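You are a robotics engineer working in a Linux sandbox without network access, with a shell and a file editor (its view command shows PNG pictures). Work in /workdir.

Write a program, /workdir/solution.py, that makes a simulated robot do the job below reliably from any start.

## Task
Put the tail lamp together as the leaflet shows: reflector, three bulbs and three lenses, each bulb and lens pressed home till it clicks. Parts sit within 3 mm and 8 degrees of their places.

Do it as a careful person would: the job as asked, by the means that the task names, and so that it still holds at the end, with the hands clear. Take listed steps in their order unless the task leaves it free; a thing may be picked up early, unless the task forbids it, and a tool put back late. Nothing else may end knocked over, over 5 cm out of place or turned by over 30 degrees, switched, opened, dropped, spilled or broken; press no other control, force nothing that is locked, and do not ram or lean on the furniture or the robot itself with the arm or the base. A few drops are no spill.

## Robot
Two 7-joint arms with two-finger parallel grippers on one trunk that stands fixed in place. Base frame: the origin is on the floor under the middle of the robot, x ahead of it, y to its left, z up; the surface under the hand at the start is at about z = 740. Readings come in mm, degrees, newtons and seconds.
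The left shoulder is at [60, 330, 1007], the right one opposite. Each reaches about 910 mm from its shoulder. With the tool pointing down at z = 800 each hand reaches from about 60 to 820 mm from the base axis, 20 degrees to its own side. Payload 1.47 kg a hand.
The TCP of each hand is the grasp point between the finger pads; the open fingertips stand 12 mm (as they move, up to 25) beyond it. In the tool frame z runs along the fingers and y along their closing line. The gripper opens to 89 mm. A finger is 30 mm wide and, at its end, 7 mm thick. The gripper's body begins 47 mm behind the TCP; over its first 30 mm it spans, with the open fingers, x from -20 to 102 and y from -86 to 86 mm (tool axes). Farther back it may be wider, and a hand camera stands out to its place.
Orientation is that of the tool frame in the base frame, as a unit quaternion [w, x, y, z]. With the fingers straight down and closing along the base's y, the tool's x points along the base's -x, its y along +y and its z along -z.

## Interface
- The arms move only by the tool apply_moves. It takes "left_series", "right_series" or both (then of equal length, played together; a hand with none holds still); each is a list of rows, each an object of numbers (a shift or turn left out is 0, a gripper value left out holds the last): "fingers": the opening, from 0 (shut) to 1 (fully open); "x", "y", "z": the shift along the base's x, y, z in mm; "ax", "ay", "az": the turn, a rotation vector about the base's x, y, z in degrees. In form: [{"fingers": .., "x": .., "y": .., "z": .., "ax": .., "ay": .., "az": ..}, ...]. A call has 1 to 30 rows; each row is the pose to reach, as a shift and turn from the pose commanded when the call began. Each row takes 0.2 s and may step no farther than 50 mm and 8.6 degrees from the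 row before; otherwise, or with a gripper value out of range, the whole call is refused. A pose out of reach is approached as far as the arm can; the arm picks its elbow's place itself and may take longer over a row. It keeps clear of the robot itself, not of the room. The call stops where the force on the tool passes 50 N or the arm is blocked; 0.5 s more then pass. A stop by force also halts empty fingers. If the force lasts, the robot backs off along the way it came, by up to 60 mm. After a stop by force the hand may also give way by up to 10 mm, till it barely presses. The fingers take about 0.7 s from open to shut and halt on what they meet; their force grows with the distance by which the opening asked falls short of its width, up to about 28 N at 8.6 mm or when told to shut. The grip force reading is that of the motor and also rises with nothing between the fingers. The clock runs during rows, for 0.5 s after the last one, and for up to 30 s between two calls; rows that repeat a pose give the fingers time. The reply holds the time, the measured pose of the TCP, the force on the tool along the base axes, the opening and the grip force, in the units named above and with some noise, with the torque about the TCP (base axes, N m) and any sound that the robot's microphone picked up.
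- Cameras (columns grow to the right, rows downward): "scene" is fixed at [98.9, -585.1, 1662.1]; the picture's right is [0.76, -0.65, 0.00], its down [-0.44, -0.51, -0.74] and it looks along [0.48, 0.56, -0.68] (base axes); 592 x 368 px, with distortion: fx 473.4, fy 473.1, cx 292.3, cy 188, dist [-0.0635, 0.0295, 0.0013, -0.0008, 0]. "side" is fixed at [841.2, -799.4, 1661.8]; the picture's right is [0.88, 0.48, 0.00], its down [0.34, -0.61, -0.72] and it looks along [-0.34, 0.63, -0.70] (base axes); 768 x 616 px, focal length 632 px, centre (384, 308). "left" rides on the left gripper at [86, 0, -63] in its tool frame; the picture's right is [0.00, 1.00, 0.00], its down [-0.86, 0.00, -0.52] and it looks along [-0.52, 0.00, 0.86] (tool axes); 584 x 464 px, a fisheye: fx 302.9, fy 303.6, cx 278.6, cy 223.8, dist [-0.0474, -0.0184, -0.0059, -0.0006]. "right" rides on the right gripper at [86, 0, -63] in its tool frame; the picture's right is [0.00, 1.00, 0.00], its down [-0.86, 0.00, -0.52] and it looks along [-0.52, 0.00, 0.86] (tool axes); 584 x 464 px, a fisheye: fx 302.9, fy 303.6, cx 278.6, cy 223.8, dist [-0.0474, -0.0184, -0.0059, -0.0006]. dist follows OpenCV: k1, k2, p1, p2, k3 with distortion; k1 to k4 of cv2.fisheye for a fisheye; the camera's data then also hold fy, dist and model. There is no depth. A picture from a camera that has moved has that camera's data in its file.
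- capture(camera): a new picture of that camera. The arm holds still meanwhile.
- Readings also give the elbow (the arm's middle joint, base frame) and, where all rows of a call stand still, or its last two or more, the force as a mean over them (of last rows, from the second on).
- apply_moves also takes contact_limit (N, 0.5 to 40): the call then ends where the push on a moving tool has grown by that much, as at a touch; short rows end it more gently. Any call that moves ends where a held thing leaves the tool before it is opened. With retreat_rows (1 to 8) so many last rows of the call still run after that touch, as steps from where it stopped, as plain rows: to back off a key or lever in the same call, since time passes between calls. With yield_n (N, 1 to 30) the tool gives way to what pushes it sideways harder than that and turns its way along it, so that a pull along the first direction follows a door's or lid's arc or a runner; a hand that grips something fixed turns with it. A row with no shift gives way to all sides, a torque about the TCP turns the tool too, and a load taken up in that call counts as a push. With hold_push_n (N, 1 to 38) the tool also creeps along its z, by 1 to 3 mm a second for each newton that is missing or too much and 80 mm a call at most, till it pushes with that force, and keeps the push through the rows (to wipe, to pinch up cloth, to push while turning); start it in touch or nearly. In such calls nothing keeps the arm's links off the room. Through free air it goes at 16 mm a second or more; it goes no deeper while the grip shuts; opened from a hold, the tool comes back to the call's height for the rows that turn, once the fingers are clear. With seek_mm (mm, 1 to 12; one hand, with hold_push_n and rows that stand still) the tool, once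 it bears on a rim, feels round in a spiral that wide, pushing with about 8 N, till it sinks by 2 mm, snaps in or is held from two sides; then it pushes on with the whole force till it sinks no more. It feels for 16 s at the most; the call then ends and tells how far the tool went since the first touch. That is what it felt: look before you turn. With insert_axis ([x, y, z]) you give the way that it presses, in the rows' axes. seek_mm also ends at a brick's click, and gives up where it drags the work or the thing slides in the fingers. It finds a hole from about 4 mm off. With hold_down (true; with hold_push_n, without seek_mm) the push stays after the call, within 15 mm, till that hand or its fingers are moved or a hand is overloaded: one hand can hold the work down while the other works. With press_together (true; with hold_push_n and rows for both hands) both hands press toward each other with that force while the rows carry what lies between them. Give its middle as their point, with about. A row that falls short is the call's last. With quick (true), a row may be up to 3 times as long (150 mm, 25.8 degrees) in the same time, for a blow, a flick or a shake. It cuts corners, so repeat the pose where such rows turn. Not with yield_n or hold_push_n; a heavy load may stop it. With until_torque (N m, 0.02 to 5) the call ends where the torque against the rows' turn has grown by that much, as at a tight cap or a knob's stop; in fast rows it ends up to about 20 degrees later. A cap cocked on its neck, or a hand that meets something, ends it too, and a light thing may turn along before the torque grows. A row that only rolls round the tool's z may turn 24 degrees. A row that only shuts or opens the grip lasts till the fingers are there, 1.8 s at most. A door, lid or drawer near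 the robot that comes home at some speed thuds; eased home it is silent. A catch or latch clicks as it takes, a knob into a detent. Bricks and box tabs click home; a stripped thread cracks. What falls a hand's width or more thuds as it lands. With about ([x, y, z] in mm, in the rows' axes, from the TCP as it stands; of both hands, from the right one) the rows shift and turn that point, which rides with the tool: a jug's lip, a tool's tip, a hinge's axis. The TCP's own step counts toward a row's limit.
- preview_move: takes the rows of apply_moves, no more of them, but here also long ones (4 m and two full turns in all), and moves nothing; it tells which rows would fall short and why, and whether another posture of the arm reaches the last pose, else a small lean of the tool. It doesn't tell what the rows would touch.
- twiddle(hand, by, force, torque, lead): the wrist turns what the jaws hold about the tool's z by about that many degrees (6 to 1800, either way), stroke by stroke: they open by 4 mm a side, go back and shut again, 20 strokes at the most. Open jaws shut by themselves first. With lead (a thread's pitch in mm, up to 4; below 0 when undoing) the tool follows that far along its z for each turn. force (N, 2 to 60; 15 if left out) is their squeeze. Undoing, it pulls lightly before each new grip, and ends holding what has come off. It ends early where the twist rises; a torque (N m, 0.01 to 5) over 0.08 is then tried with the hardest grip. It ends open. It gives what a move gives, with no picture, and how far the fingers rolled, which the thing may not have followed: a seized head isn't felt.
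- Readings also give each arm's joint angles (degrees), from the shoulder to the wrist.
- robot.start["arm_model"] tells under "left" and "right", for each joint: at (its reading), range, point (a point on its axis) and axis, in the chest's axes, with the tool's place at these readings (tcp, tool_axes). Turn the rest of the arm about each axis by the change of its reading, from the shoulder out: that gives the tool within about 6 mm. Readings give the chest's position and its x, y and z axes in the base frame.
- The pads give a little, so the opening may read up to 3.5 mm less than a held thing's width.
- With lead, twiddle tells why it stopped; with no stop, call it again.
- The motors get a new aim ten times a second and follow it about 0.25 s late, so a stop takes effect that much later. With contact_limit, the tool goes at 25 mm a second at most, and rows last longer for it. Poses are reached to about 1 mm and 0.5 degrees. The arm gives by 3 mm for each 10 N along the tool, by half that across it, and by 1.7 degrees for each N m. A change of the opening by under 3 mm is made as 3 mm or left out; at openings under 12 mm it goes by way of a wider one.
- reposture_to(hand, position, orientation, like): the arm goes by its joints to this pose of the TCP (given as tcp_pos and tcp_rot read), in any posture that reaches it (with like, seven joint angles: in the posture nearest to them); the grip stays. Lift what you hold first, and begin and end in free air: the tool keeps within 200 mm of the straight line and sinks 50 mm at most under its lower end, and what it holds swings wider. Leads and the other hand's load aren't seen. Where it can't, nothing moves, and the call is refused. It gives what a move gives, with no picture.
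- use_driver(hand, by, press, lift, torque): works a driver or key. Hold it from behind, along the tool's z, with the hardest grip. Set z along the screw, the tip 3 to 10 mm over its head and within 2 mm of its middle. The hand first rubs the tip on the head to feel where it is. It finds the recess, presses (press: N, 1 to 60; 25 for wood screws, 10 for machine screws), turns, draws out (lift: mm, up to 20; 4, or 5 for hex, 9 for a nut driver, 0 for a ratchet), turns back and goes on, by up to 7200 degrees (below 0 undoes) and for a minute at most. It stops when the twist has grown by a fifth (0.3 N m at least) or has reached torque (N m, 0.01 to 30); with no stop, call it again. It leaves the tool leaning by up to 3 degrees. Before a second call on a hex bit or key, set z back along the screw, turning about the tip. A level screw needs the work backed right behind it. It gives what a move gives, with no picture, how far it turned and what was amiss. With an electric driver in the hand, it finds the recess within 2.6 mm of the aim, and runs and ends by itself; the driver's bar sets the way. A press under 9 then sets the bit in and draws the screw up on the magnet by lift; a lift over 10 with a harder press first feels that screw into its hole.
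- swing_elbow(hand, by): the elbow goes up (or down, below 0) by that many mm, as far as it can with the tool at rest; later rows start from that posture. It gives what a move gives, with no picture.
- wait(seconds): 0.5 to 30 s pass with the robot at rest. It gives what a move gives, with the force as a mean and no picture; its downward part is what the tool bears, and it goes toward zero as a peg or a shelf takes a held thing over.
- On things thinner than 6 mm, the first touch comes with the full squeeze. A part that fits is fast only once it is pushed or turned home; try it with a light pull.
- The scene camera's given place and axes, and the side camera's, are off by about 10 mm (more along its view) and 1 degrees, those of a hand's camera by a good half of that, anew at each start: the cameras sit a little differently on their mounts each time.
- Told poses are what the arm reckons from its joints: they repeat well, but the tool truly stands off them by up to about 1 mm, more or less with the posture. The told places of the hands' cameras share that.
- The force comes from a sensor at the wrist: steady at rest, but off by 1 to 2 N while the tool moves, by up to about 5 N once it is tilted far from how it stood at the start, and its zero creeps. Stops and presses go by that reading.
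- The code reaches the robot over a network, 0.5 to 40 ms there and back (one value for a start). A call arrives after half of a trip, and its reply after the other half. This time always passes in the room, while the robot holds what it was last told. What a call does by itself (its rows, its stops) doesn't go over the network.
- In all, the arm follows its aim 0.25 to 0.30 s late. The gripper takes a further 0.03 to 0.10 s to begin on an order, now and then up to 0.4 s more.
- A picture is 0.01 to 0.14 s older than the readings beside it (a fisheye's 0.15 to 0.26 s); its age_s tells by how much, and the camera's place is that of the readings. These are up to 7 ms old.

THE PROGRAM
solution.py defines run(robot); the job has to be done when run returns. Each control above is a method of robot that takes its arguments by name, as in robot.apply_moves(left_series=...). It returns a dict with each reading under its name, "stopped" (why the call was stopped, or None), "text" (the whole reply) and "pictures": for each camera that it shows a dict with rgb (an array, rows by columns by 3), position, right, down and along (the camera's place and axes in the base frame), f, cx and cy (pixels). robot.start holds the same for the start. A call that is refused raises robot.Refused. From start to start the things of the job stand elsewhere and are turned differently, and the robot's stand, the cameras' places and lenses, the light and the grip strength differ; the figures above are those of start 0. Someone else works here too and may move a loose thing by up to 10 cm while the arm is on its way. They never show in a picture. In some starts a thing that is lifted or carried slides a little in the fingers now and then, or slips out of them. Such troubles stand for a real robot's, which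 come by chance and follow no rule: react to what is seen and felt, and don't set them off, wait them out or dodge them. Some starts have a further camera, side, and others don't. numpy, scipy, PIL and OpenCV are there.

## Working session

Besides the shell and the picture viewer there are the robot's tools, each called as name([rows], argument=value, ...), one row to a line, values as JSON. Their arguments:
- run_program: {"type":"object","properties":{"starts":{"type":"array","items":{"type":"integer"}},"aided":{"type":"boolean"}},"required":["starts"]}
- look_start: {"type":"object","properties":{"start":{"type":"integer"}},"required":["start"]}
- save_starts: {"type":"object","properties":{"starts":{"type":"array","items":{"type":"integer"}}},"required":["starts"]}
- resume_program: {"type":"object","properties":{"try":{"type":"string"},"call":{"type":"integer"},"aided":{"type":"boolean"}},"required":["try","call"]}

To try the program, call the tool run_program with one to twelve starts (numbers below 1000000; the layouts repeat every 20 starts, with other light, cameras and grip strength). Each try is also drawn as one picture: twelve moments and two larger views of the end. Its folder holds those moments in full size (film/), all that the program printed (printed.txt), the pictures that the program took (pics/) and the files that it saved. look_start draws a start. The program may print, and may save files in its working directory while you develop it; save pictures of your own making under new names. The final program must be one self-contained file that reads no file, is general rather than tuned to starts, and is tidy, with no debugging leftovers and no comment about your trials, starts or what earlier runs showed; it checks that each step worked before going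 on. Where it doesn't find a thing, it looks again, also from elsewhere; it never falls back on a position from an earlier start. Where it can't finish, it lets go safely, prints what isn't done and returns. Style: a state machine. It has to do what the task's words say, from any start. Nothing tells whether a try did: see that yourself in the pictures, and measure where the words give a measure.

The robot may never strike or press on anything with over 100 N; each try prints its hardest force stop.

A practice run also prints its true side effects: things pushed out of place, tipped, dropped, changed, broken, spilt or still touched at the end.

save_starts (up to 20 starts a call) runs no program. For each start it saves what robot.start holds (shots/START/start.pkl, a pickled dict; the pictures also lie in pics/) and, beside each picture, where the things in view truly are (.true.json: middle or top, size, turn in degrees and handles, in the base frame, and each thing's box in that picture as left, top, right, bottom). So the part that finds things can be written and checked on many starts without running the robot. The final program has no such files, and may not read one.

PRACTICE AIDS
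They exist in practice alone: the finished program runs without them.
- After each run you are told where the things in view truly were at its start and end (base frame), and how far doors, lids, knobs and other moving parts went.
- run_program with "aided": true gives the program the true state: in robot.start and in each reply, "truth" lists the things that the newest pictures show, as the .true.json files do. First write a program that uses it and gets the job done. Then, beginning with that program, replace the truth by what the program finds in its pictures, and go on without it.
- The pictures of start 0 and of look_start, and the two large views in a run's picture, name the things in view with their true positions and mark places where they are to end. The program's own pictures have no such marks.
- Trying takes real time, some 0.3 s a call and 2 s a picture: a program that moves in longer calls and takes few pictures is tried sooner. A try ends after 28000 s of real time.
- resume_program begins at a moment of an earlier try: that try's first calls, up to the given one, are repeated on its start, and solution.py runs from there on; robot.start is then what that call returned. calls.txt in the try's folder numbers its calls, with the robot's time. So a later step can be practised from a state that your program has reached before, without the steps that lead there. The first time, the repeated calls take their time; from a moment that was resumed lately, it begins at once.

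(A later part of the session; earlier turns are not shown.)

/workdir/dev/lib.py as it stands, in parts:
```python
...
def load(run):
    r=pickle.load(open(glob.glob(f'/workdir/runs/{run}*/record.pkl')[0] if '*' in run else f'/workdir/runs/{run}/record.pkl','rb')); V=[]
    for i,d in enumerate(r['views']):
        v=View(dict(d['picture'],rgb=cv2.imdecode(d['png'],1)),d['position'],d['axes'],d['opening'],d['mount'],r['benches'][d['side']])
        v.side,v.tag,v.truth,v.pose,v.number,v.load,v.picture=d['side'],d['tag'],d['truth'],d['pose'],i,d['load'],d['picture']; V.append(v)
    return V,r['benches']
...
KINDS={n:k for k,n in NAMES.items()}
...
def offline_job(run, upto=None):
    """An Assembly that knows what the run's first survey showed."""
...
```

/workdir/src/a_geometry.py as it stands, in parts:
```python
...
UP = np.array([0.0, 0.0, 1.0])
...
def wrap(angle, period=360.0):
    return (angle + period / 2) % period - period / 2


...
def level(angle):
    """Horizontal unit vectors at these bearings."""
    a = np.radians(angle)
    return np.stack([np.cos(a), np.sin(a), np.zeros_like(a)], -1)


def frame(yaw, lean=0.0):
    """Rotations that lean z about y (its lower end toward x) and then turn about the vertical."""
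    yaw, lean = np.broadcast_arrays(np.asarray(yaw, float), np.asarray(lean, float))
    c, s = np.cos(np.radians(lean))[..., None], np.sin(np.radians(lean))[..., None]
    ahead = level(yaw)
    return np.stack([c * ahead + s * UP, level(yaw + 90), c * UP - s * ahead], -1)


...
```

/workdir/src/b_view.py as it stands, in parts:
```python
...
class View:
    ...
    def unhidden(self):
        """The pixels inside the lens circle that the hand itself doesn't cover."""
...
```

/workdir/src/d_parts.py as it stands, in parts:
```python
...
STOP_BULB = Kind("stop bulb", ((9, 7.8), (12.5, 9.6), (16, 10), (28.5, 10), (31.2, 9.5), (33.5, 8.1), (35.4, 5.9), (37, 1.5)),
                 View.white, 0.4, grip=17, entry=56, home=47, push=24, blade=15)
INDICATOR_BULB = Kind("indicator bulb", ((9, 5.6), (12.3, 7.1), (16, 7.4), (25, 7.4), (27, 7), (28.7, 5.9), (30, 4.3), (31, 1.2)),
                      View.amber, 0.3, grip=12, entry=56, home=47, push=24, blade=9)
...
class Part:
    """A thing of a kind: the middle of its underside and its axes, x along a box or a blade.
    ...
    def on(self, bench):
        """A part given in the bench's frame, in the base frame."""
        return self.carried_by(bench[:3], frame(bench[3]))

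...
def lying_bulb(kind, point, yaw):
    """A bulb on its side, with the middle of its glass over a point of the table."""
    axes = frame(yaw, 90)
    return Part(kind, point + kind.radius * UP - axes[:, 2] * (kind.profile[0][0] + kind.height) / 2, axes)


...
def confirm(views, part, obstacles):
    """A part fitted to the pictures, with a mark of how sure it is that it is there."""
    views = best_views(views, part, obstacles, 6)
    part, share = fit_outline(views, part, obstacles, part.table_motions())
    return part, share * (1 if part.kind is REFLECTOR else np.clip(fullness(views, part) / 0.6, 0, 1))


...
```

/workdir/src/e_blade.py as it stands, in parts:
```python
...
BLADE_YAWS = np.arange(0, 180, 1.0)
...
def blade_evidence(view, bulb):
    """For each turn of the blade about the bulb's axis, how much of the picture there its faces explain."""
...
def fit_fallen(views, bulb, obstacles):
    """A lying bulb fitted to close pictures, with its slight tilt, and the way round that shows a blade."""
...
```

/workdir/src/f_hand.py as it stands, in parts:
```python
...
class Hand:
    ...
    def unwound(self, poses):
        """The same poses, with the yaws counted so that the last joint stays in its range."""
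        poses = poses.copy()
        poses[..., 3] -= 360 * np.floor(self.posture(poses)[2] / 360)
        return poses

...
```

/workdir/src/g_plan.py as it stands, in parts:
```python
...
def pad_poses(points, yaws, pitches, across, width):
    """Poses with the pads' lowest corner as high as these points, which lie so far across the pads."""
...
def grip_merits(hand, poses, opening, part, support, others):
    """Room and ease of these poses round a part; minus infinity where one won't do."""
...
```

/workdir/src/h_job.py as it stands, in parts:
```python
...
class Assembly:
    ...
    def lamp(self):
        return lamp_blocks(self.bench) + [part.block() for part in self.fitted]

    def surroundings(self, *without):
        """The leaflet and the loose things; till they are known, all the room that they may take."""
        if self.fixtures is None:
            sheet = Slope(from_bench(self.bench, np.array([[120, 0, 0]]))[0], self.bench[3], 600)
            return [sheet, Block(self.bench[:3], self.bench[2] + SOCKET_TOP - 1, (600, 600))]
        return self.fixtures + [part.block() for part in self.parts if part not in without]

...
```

```bash
cd /workdir && grep -l "# fallen" runs/*/log.txt | while read f; do echo -n "$(dirname $f | xargs basename):$(grep -c '# fallen' $f) "; done; echo; cat dev/stand.py; cat dev/tip.py | head -40; python3 - <<'P'
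import pickle
r=pickle.load(open('/workdir/runs/032_start112/record.pkl','rb'))
print(r['views'][5]['truth'][:3])
print(set(r['states'][k][0] for k in r['states']))
P
```

```text
020_start0:22 020_start3:18 020_start5:16 020_start9:24 022_start0:28 022_start1:30 022_start2:12 022_start3:28 022_start5:32 022_start6:32 022_start9:10 025_start1:30 025_start11:28 025_start12:32 025_start13:26 025_start2:32 025_start4:26 025_start6:30 025_start9:26 026_start40:28 026_start41:12 026_start42:24 026_start43:14 026_start44:34 026_start45:32 026_start46:12 026_start49:16 027_start64:4 

# ======== practice: stand fallen bulbs up again and again, with several ways of letting go ========
VARIANTS = eval(open('/workdir/dev/stand.txt').read())
RNG = np.random.default_rng()
def true_bulb(job, point):
    v = job.hand.view()
    T = [t for t in PROXY.truth if 'bulb' in t['name'] and 'holder' not in t['name'] and np.linalg.norm(point[:2] - t['centre'][:2]) < 45]
    return v, min(T, key=lambda t: np.linalg.norm(point - t['centre']), default=None)
def fingers(hand, widths):
    hand.read(hand.robot.apply_moves(**{hand.side + '_series': [{'fingers': float(w / FULL_OPENING)} for w in widths]}))
def refind(job, kind, point):
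    job.hand.open_to(FULL_OPENING)
    v, t = true_bulb(job, point)
    if t is None: job.setbacks = 0; raise Trouble('lost')
    c = np.r_[t['centre'][:2], job.bench[2]]
    guesses = [lying_bulb(kind, c - 4 * level(y), y) for y in range(0, 360, 30)] if t['tilt'] > 30 else [Part(kind, c, frame(0))]
    part = max((confirm([v], g, job.obstacles()) for g in guesses), key=lambda f: f[1])[0]
    job.parts.append(part)
def choose(self):
    self.setbacks = 0
    if PROXY.n > 880 or time.time() - PROXY.t0 > 1750: return self.finish
    bulbs = [p for p in self.parts if p.kind.blade]
    lying = [p for p in bulbs if p.lying]
    self.part = lying[0] if lying else bulbs[RNG.integers(len(bulbs))]
    self.step = next(s for s in self.steps if s[0] is self.part.kind)
    if lying: return self.inspect
    self.transfer = self.way_by_table(self.part, False, self.step) if RNG.random() < 0.5 or to_bench(self.bench, self.part.foot)[0] < -120 else None
    self.transfer = self.transfer or self.way_to(self.part, self.part.seen_from(self.bench[:3], frame(self.bench[3])).all_round(30))
    if not self.transfer: return self.choose
    return self.approach
def set_down(self):
    hand, t = self.hand, self.transfer; kind = t.part.kind; w = kind.width
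    if t.goal.lying: return _set_down(self)
    for n in range(7):
        variant = VARIANTS[RNG.integers(len(VARIANTS))]
        if n:
            hand.move(home); hand.open_to(0); hand.load = load; hand.move(home + [0, 0, 4, 0, RNG.uniform(-0.7, 0.7) if n < 6 else 7])
            self.zero = hand.force; hand.sink(8, 2.5, 1.5)
        elif not self.touch_down((0, 0), 0) and not hand.sink(12, 2.5, 1.5): raise Trouble('x')
        hand.relax(); home = hand.pose.copy(); ws = []
        exec(variant[1]); gap = hand.position[2] - home[2]
        load, hand.load = hand.load, None
        for widths in eval(variant[2]): fingers(hand, widths); ws.append(hand.opening)
        hand.open_to(t.opening)
        v, b = true_bulb(self, t.goal.middle)
        if b is None: hand.rise(70); v, b = true_bulb(self, t.goal.middle)
        if b and n < 6: print('TRIAL', variant[0], 'stood' if b['tilt'] < 10 else 'FELL', 'righted' if t.part.lying and n == 0 else 'again', kind.name[0], 'blade %d' % abs(wrap(b['yaw'] - hand.pose[3], 180)), 'pitch %d' % hand.pose[4], 'gap %.1f' % gap, np.round(np.array(ws) - w, 1), 'went', ((np.array(b['centre']) - t.goal.middle) @ frame(hand.pose[3])).round(), file=open('trials.txt', 'a'))
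        if not b or b['tilt'] > 10 or hand.position[2] > home[2] + 30: break
    hand.rise(max(home[2] + 70 - hand.position[2], 5))
    refind(self, kind, t.goal.middle); return self.choose
_set_down = Assembly.set_down
Assembly.choose, Assembly.set_down = choose, set_down

# ======== practice: at which tilt does a released bulb fall ========
VARIANTS = eval(open('/workdir/dev/tip.txt').read())
RNG = np.random.default_rng()
def true_bulb(job, point):
    v = job.hand.view()
    T = [t for t in PROXY.truth if 'bulb' in t['name'] and 'holder' not in t['name'] and np.linalg.norm(point[:2] - t['centre'][:2]) < 35]
    return v, min(T, key=lambda t: np.linalg.norm(point - t['centre']), default=None)
def fingers(hand, widths):
    hand.read(hand.robot.apply_moves(**{hand.side + '_series': [{'fingers': float(w / FULL_OPENING)} for w in widths]}))
def choose(self):
    self.setbacks = 0
    done = self.__dict__.setdefault('done', [])
    bulbs = [p for p in self.parts if p.kind.blade and not p.lying and not any(np.linalg.norm(p.foot - d) < 10 for d in done)]
    if not bulbs: return None
    part = self.part = bulbs[0]; done.append(part.foot.copy())
    T = [t for v in RECORD for t in v['truth'] or [] if 'bulb' in t['name'] and np.linalg.norm(part.foot[:2] - t['centre'][:2]) < 6]
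    part.axes = frame(T[-1]['yaw'])
    self.variant = VARIANTS[RNG.integers(len(VARIANTS))]
    for pitches in self.variant[1]:
        g = upright_grips(part)[0]
        keep = (np.abs(wrap(g.poses[:, 3] - part.yaw - 90, 180)) < 24) & np.isin(np.abs(g.poses[:, 4]), pitches)
        g = [Grips(g.poses[keep], g.width, g.costs[keep] + 0.1 * np.abs(wrap(g.poses[keep, 3] - part.yaw - 90, 180)))]
        self.transfer = max([best_transfer(h, part, g, [replace(part)], self.lamp(), self.surroundings(part)) for h in self.workers], key=merit_of)
        if self.transfer: return self.approach
    return self.choose
def carry(self):
    hand, t = self.hand, self.transfer; w = t.part.kind.width; sign = RNG.choice([-1, 1]); out = []
    for tilt in (0, 0.7, 1.4, 2.1, 2.8, 3.5, 4.5):
        if tilt: hand.open_to(0); hand.hold(t.part)
        home = hand.aim.copy(); p0 = hand.pose[4]
        goal = Part(t.part.kind, t.part.foot + 5 * UP, frame(hand.pose[3], sign * tilt) @ frame(-hand.pose[3]) @ t.part.axes)
        hand.move(home + [0, 0, 5, 0, 0]); hand.move(hand.pose_for(goal)); self.zero = hand.force
        hand.sink(8, 2.5, 1.5); exec(self.variant[2])
        real = hand.pose[4] - p0; f = (hand.force - self.zero)[2]; gap = hand.held().foot[2] - t.part.foot[2]
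        hand.load = None; exec(self.variant[3]); hand.open_to(t.opening); hand.robot.wait(seconds=1)
        v, b = true_bulb(self, t.part.middle)
        out.append('%.1f(F%.1f g%.1f)%s' % (real, f, gap, 'X' if not b or b['tilt'] > 5 else ''))
        if not b or b['tilt'] > 5: break
        hand.move(home)
[{'name': 'reflector bowl', 'centre': [724.0, 262.0, 748.0], 'size': [44.0, 44.0, 16.0], 'yaw': -11.0, 'tilt': 0, 'foot_top_z': [740.0, 756.0]}, {'name': 'stop lamp bulb', 'centre': [692.0, -170.0, 758.0], 'size': [20.0, 20.0, 37.0], 'yaw': 32.0, 'tilt': 0, 'foot_top_z': [740.0, 777.0]}, {'name': 'tail lamp lens', 'centre': [580.0, 276.0, 765.0], 'size': [86.0, 54.0, 50.0], 'yaw': -130.0, 'tilt': 0, 'foot_top_z': [740.0, 790.0]}]
{'decide', 'release', 'check', 'choose', 'press', 'grip', 'reach', 'seat', 'carry'}
```

```bash
cd /workdir && cat > dev/t42.py <<'P'
from lib import *
import lib
lib.NOTE=lambda *a:None
# roll of lying bulbs: agreement between views, and the truth's yaw/tilt
rows=[]; ims=[]
for run in sys.argv[1:]:
    V,B=load(run); group=[]
    for i,v in enumerate(V):
        if 'inspect' in v.tag: group.append(v); continue
        if group:
            g,group=group,[]
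            # where do the views look
            T=[t for w in g for t in w.truth or [] if t['name'] in('stop lamp bulb','indicator bulb') and t['tilt']>30]
            if not T: continue
            def off(t): return np.mean([np.linalg.norm(np.array(t['centre'])-w.eye) for w in g])
            t=min(T,key=off)
            if off(t)>235: continue
            k=KINDS[t['name']]; c=np.r_[t['centre'][:2],g[0].bench[2]]
            for w in g: w.open=w.unhidden()
            guess=max((confirm(g,lying_bulb(k,c-4*level(y),y),[]) for y in range(0,360,30)),key=lambda f:f[1])
            if guess[1]<0.5: continue
            b=fit_fallen(g,guess[0],[])
            E=np.array([blade_evidence(w,b) for w in g]); S=E.sum(0); r=S.argmax()
            far=np.abs(wrap(BLADE_YAWS-r,180))>25
            print(run,k.name[0],'true',t['yaw'],t['tilt'],t['size'],'yaw %.0f tilt %.1f'%(b.yaw,np.degrees(np.arccos(b.axes[2,2]))),'roll',r,'peak %.2f next %.2f'%(S.max(),S[far].max()),'each',[(int(wrap(e.argmax()-r,180)),round(e.max()-e.min(),2)) for e in E],flush=True)
P
cd dev && timeout 550 python3 t42.py 026_start40 026_start44 026_start45 025_start2 2>&1 | sed 's/np.float64//g' | cut -c1-220
```

```text
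026_start40 s true 85.0 90 [20.0, 20.0, 37.0] yaw -184 tilt 90.0 roll 20 peak 0.76 next 0.60 each [(0, (0.75))]
026_start40 s true 85.0 90 [20.0, 20.0, 37.0] yaw -6 tilt 91.6 roll 169 peak 6.45 next 2.42 each [(0, (2.89)), (0, (2.2)), (8, (0.64)), (9, (1.39))]
026_start40 s true 61.0 90 [20.0, 20.0, 37.0] yaw -28 tilt 91.7 roll 170 peak 4.39 next 1.61 each [(-1, (0.38)), (3, (0.51)), (2, (0.22)), (0, (3.27))]
026_start40 s true -131.0 87 [20.0, 20.0, 37.0] yaw -225 tilt 87.9 roll 136 peak 4.39 next 2.40 each [(4, (1.14)), (-1, (1.07)), (0, (1.32)), (-5, (0.79))]
026_start40 s true 18.0 87 [20.0, 20.0, 37.0] yaw -76 tilt 89.7 roll 135 peak 2.24 next 1.61 each [(0, (0.11)), (-85, (0.27)), (0, (1.95)), (-37, (0.22))]
026_start40 s true -108.0 90 [20.0, 20.0, 37.0] yaw -199 tilt 90.0 roll 102 peak 3.20 next 1.73 each [(1, (1.82)), (69, (0.54)), (-13, (0.45)), (9, (0.87))]
026_start40 s true 0.0 90 [20.0, 20.0, 37.0] yaw -90 tilt 91.8 roll 99 peak 3.46 next 1.44 each [(-17, (0.27)), (6, (0.36)), (-67, (0.13)), (0, (2.83))]
026_start40 i true 12.0 90 [15.0, 15.0, 31.0] yaw -77 tilt 90.0 roll 172 peak 5.68 next 3.46 each [(2, (1.13)), (-10, (1.71)), (-6, (1.22)), (1, (1.31))]
026_start40 i true -36.0 90 [15.0, 15.0, 31.0] yaw -130 tilt 88.1 roll 99 peak 6.64 next 3.37 each [(1, (1.47)), (-1, (1.04)), (3, (1.61)), (0, (1.99))]
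026_start40 i true -30.0 90 [15.0, 15.0, 31.0] yaw -121 tilt 89.8 roll 101 peak 5.88 next 2.95 each [(0, (1.56)), (3, (1.46)), (-4, (1.74)), (-3, (0.65))]
026_start40 i true -180.0 90 [15.0, 15.0, 31.0] yaw -269 tilt 89.9 roll 102 peak 6.88 next 3.27 each [(0, (1.77)), (20, (0.6)), (1, (2.42)), (1, (1.83))]
026_start40 i true 13.0 90 [15.0, 15.0, 31.0] yaw -76 tilt 90.7 roll 100 peak 6.52 next 3.07 each [(6, (1.51)), (1, (1.42)), (1, (1.36)), (-2, (2.01))]
026_start40 i true -133.0 90 [15.0, 15.0, 31.0] yaw -223 tilt 90.0 roll 102 peak 5.37 next 2.98 each [(0, (1.68)), (76, (0.34)), (2, (0.89)), (1, (1.75))]
026_start40 i true -179.0 90 [15.0, 15.0, 31.0] yaw -267 tilt 90.5 roll 103 peak 6.34 next 3.54 each [(16, (0.78)), (0, (1.22)), (1, (2.46)), (-1, (1.59))]
026_start40 i true 17.0 90 [15.0, 15.0, 31.0] yaw -72 tilt 89.9 roll 103 peak 5.29 next 2.99 each [(0, (1.49)), (-3, (1.36)), (5, (0.75)), (-5, (1.84))]
026_start44 s true 116.0 93 [20.0, 20.0, 37.0] yaw -155 tilt 92.7 roll 62 peak 6.79 next 2.17 each [(0, (1.25)), (4, (2.64)), (-1, (1.74)), (2, (1.17))]
026_start44 s true 0.0 93 [20.0, 20.0, 37.0] yaw 89 tilt 92.8 roll 70 peak 5.76 next 2.30 each [(4, (0.59)), (-5, (2.44)), (-6, (1.17)), (-3, (1.75))]
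026_start44 i true 119.0 90 [15.0, 15.0, 31.0] yaw 29 tilt 89.5 roll 83 peak 7.29 next 4.50 each [(-3, (2.28)), (0, (1.86)), (0, (0.79)), (-9, (2.15))]
026_start44 i true 119.0 90 [15.0, 15.0, 31.0] yaw 29 tilt 89.2 roll 82 peak 7.04 next 3.29 each [(0, (0.96)), (22, (0.93)), (-4, (1.45)), (1, (3.19))]
026_start44 i true 137.0 90 [15.0, 15.0, 31.0] yaw 47 tilt 89.1 roll 101 peak 5.90 next 3.52 each [(0, (1.38)), (0, (0.58)), (0, (1.11)), (0, (2.03))]
026_start44 i true -167.0 90 [15.0, 15.0, 31.0] yaw -256 tilt 89.9 roll 101 peak 7.08 next 3.06 each [(-4, (2.25)), (0, (1.63)), (1, (1.37)), (0, (1.7))]
026_start44 i true -167.0 87 [15.0, 15.0, 31.0] yaw -259 tilt 88.2 roll 135 peak 6.48 next 3.47 each [(1, (1.94)), (0, (1.05)), (-1, (1.4)), (1, (1.48))]
026_start44 i true -177.0 87 [15.0, 15.0, 31.0] yaw -268 tilt 88.0 roll 137 peak 5.88 next 3.11 each [(6, (1.0)), (0, (0.53)), (-2, (1.62)), (0, (2.31))]
026_start44 i true 179.0 93 [15.0, 15.0, 31.0] yaw -92 tilt 90.3 roll 114 peak 7.82 next 3.71 each [(0, (1.73)), (1, (1.92)), (13, (2.05)), (-8, (2.31))]
026_start44 i true 178.0 93 [15.0, 15.0, 31.0] yaw -96 tilt 91.2 roll 22 peak 7.03 next 3.11 each [(-10, (0.7)), (-2, (2.25)), (5, (1.69)), (0, (2.3))]
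026_start44 i true 7.0 93 [15.0, 15.0, 31.0] yaw -269 tilt 92.4 roll 21 peak 5.40 next 2.92 each [(0, (3.41)), (-5, (0.87)), (-2, (0.65)), (-24, (0.36))]
026_start44 i true -36.0 87 [15.0, 15.0, 31.0] yaw -124 tilt 86.9 roll 43 peak 8.04 next 3.93 each [(2, (0.89)), (1, (1.85)), (0, (2.94)), (-1, (1.84))]
026_start44 i true -38.0 93 [15.0, 15.0, 31.0] yaw -131 tilt 90.8 roll 67 peak 8.24 next 4.39 each [(-2, (2.58)), (-2, (2.13)), (3, (1.83)), (1, (1.34))]
026_start44 i true -15.0 93 [15.0, 15.0, 31.0] yaw 68 tilt 91.5 roll 18 peak 3.31 next 2.11 each [(-2, (0.37)), (12, (0.83)), (1, (1.13)), (-7, (0.75))]
026_start45 s true -44.0 93 [20.0, 20.0, 37.0] yaw 45 tilt 92.2 roll 70 peak 7.89 next 3.32 each [(1, (2.45)), (2, (1.95)), (-5, (1.87)), (0, (1.9))]
026_start45 s true -44.0 93 [20.0, 20.0, 37.0] yaw 44 tilt 92.9 roll 69 peak 5.46 next 2.54 each [(-4, (1.98)), (-69, (0.0)), (0, (1.43)), (-2, (1.99))]
026_start45 s true 151.0 93 [20.0, 20.0, 37.0] yaw -121 tilt 93.0 roll 66 peak 5.06 next 1.99 each [(0, (2.1)), (3, (1.42)), (-7, (0.15)), (-4, (1.67))]
026_start45 s true -179.0 93 [20.0, 20.0, 37.0] yaw -91 tilt 91.9 roll 65 peak 6.54 next 2.69 each [(-5, (1.0)), (0, (2.79)), (4, (1.64)), (-1, (1.05))]
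026_start45 i true -157.0 90 [15.0, 15.0, 31.0] yaw -66 tilt 88.8 roll 55 peak 5.85 next 3.14 each [(-11, (1.29)), (-4, (1.87)), (-50, (0.01)), (0, (2.58))]
026_start45 i true -157.0 90 [15.0, 15.0, 31.0] yaw -66 tilt 89.8 roll 54 peak 5.90 next 3.51 each [(2, (1.24)), (-5, (1.93)), (-2, (1.4)), (-40, (1.22))]
026_start45 i true -148.0 93 [15.0, 15.0, 31.0] yaw -58 tilt 92.0 roll 71 peak 1.37 next 0.94 each [(0, (1.29))]
026_start45 i true -148.0 93 [15.0, 15.0, 31.0] yaw -58 tilt 92.4 roll 65 peak 6.23 next 4.22 each [(-1, (1.26)), (6, (2.04)), (4, (1.85)), (0, (0.88))]
026_start45 i true -148.0 93 [15.0, 15.0, 31.0] yaw -58 tilt 91.5 roll 68 peak 6.84 next 3.96 each [(86, (0.84)), (-4, (1.81)), (11, (2.45)), (0, (1.87))]
026_start45 i true 127.0 93 [15.0, 15.0, 31.0] yaw -143 tilt 91.0 roll 64 peak 9.22 next 3.71 each [(3, (2.62)), (-1, (2.99)), (-5, (1.77)), (2, (1.25))]
026_start45 i true -90.0 87 [15.0, 15.0, 31.0] yaw -176 tilt 88.4 roll 43 peak 5.45 next 3.57 each [(0, (1.1)), (-13, (1.13)), (0, (1.52)), (6, (1.65))]
026_start45 i true 13.0 87 [15.0, 15.0, 31.0] yaw -74 tilt 87.3 roll 47 peak 5.14 next 3.72 each [(-15, (1.66)), (0, (0.71)), (-2, (1.79)), (-34, (1.0))]
026_start45 i true 27.0 87 [15.0, 15.0, 31.0] yaw -60 tilt 86.9 roll 45 peak 4.81 next 2.86 each [(-14, (0.89)), (-10, (1.6)), (3, (1.61)), (-41, (1.1))]
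026_start45 i true 135.0 90 [15.0, 15.0, 31.0] yaw 45 tilt 91.1 roll 102 peak 5.33 next 2.55 each [(0, (1.47)), (2, (0.74)), (0, (0.82)), (1, (1.89))]
026_start45 i true 30.0 90 [15.0, 15.0, 31.0] yaw -59 tilt 89.1 roll 104 peak 7.69 next 4.35 each [(-4, (1.26)), (-1, (1.33)), (-4, (2.79)), (-6, (2.24))]
026_start45 i true -161.0 87 [15.0, 15.0, 31.0] yaw -255 tilt 89.2 roll 128 peak 7.74 next 5.75 each [(-8, (2.61)), (-7, (2.23)), (-29, (1.5)), (2, (0.89))]
026_start45 i true 35.0 87 [15.0, 15.0, 31.0] yaw -58 tilt 87.5 roll 134 peak 7.02 next 4.53 each [(0, (2.88)), (-3, (1.8)), (-3, (0.32)), (9, (1.58))]
026_start45 i true 180.0 93 [15.0, 15.0, 31.0] yaw -82 tilt 91.1 roll 158 peak 9.22 next 3.73 each [(-1, (2.4)), (6, (1.46)), (0, (1.78)), (0, (3.12))]
025_start2 i true -153.0 90 [15.0, 15.0, 31.0] yaw -241 tilt 89.4 roll 99 peak 4.87 next 2.80 each [(4, (1.02)), (0, (1.66)), (62, (0.13)), (-1, (1.58))]
025_start2 i true -130.0 90 [15.0, 15.0, 31.0] yaw -221 tilt 89.8 roll 102 peak 4.53 next 2.76 each [(3, (1.95)), (-45, (1.17)), (-61, (0.67)), (0, (0.8))]
025_start2 i true 30.0 90 [15.0, 15.0, 31.0] yaw -59 tilt 89.0 roll 100 peak 6.10 next 3.46 each [(72, (0.03)), (0, (2.3)), (0, (1.67)), (-2, (1.68))]
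025_start2 i true -135.0 90 [15.0, 15.0, 31.0] yaw -226 tilt 89.7 roll 103 peak 4.71 next 2.27 each [(4, (2.0)), (-45, (1.0)), (-19, (0.61)), (-1, (1.17))]
025_start2 i true 30.0 90 [15.0, 15.0, 31.0] yaw -59 tilt 89.9 roll 100 peak 6.11 next 3.86 each [(68, (0.03)), (-1, (2.34)), (1, (1.56)), (-2, (1.76))]
025_start2 i true -137.0 90 [15.0, 15.0, 31.0] yaw -227 tilt 89.8 roll 99 peak 5.39 next 2.78 each [(0, (2.1)), (-42, (1.36)), (6, (0.66)), (4, (1.38))]
025_start2 i true 30.0 90 [15.0, 15.0, 31.0] yaw -60 tilt 90.1 roll 99 peak 5.73 next 3.39 each [(60, (0.03)), (2, (2.22)), (1, (1.48)), (0, (1.57))]
025_start2 i true -137.0 90 [15.0, 15.0, 31.0] yaw -227 tilt 89.6 roll 99 peak 2.85 next 2.14 each [(-15, (0.1)), (-42, (1.1)), (-14, (0.66)), (2, (1.12))]
025_start2 i true 30.0 90 [15.0, 15.0, 31.0] yaw -59 tilt 88.9 roll 100 peak 5.83 next 3.49 each [(72, (0.02)), (-1, (2.23)), (1, (1.76)), (-2, (1.41))]
```

```bash
cd /workdir && cat > dev/t43.py <<'P'
from lib import *
import lib
lib.NOTE=lambda *a:None
# which leaning poses are possible at the sockets; direction = way the fingers point, against the bench's x
for run in sys.argv[1:]:
    j,V=offline_job(run)
    for kind,y in ((STOP_BULB,0),(INDICATOR_BULB,100),(INDICATOR_BULB,-100)):
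        print(run,kind.name,y,j.bench.round())
        for pitch in (-75,-60,-45,-30,30,45,60):
            o=''
            for hand in j.workers:
                d=np.arange(-180,180,10.); goal=Part(kind,np.array([0,y,kind.home]),frame(90)).on(hand.bench)
                yaws=j.bench[3]+d+180*(pitch<0); p=0*d+pitch
                poses=hand.unwound(pad_poses(np.tile(goal.foot+kind.grip*UP,(len(d),1)),yaws,p,0*p,kind.width))
                m=grip_merits(hand,poses,kind.width+12,goal,j.lamp(),j.surroundings())
                o+=hand.side[0]+' '+''.join('#' if x>4 else '+' if np.isfinite(x) else '.' for x in m)+'   '
            print('%4d'%pitch,o)
P
cd dev && timeout 550 python3 t43.py 011_start2 011_start3 2>&1 | cut -c1-220; ls ../runs | grep 011
```

```text
011_start2 stop bulb 0 [690.  49. 740.   0.]
 -75 l ........#..............#............   r ..............#.....................   
 -60 l ........##............###...........   r ..............##...........##.......   
 -45 l .......#####.........####...........   r ..............####........###.......   
 -30 l .......########..########...........   r ..............###############.......   
  30 l .......########..########...........   r ..............#######.#######.......   
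  45 l .......#####.........####...........   r ..............####........###.......   
  60 l ......................###...........   r ....................................   
011_start2 indicator bulb 100 [690.  49. 740.   0.]
 -75 l ........##..............#...........   r ....................................   
 -60 l ........###............###..........   r ...........................#........   
 -45 l .......#####..........#####.........   r ................###......###........   
 -30 l ......#########....#########........   r .................##########.........   
  30 l ......#########....#########........   r .................#####.####.........   
  45 l .......#####..........#####.........   r ................###......###........   
  60 l ........###............###..........   r ....................................   
011_start2 indicator bulb -100 [690.  49. 740.   0.]
 -75 l ......................#.............   r .............#......................   
 -60 l ........##...........##.............   r ............###............##.......   
 -45 l ........###........####.............   r ............####.........#####......   
 -30 l ........###############.............   r ............########..########......   
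  30 l ........#######.#######.............   r ............########..########......   
  45 l ........###........####.............   r ............####.........#####......   
  60 l .....................##.............   r ............###............#........   
011_start3 stop bulb 0 [523. 453. 741.  45.]
 -75 l ......###.............######........   
 -60 l ...######.............########......   
 -45 l ##########...........##########.....   
 -30 l ###########.........###########.....   
  30 l ###########.........################   
  45 l ##########...........###############   
  60 l ...#####..............####...#......   
011_start3 indicator bulb 100 [523. 453. 741.  45.]
 -75 l ......####.............##.....#.....   
 -60 l .....#####.............#########....   
 -45 l .##########...........##########....   
 -30 l .###########.........###########....   
  30 l ############.........###############   
  45 l ###########...........##############   
  60 l .....#####.............###...#####..   
011_start3 indicator bulb -100 [523. 453. 741.  45.]
 -75 l ......#..............####...........   
 -60 l ...#####.............######.........   
 -45 l .########...........#########.......   
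 -30 l ###########.......#############....#   
  30 l ###########.......##################   
  45 l .########...........#########.......   
  60 l ...#####.............#####..........   
011_start1
011_start10
011_start2
011_start3
011_start5
011_start6
011_start7
011_start9
```

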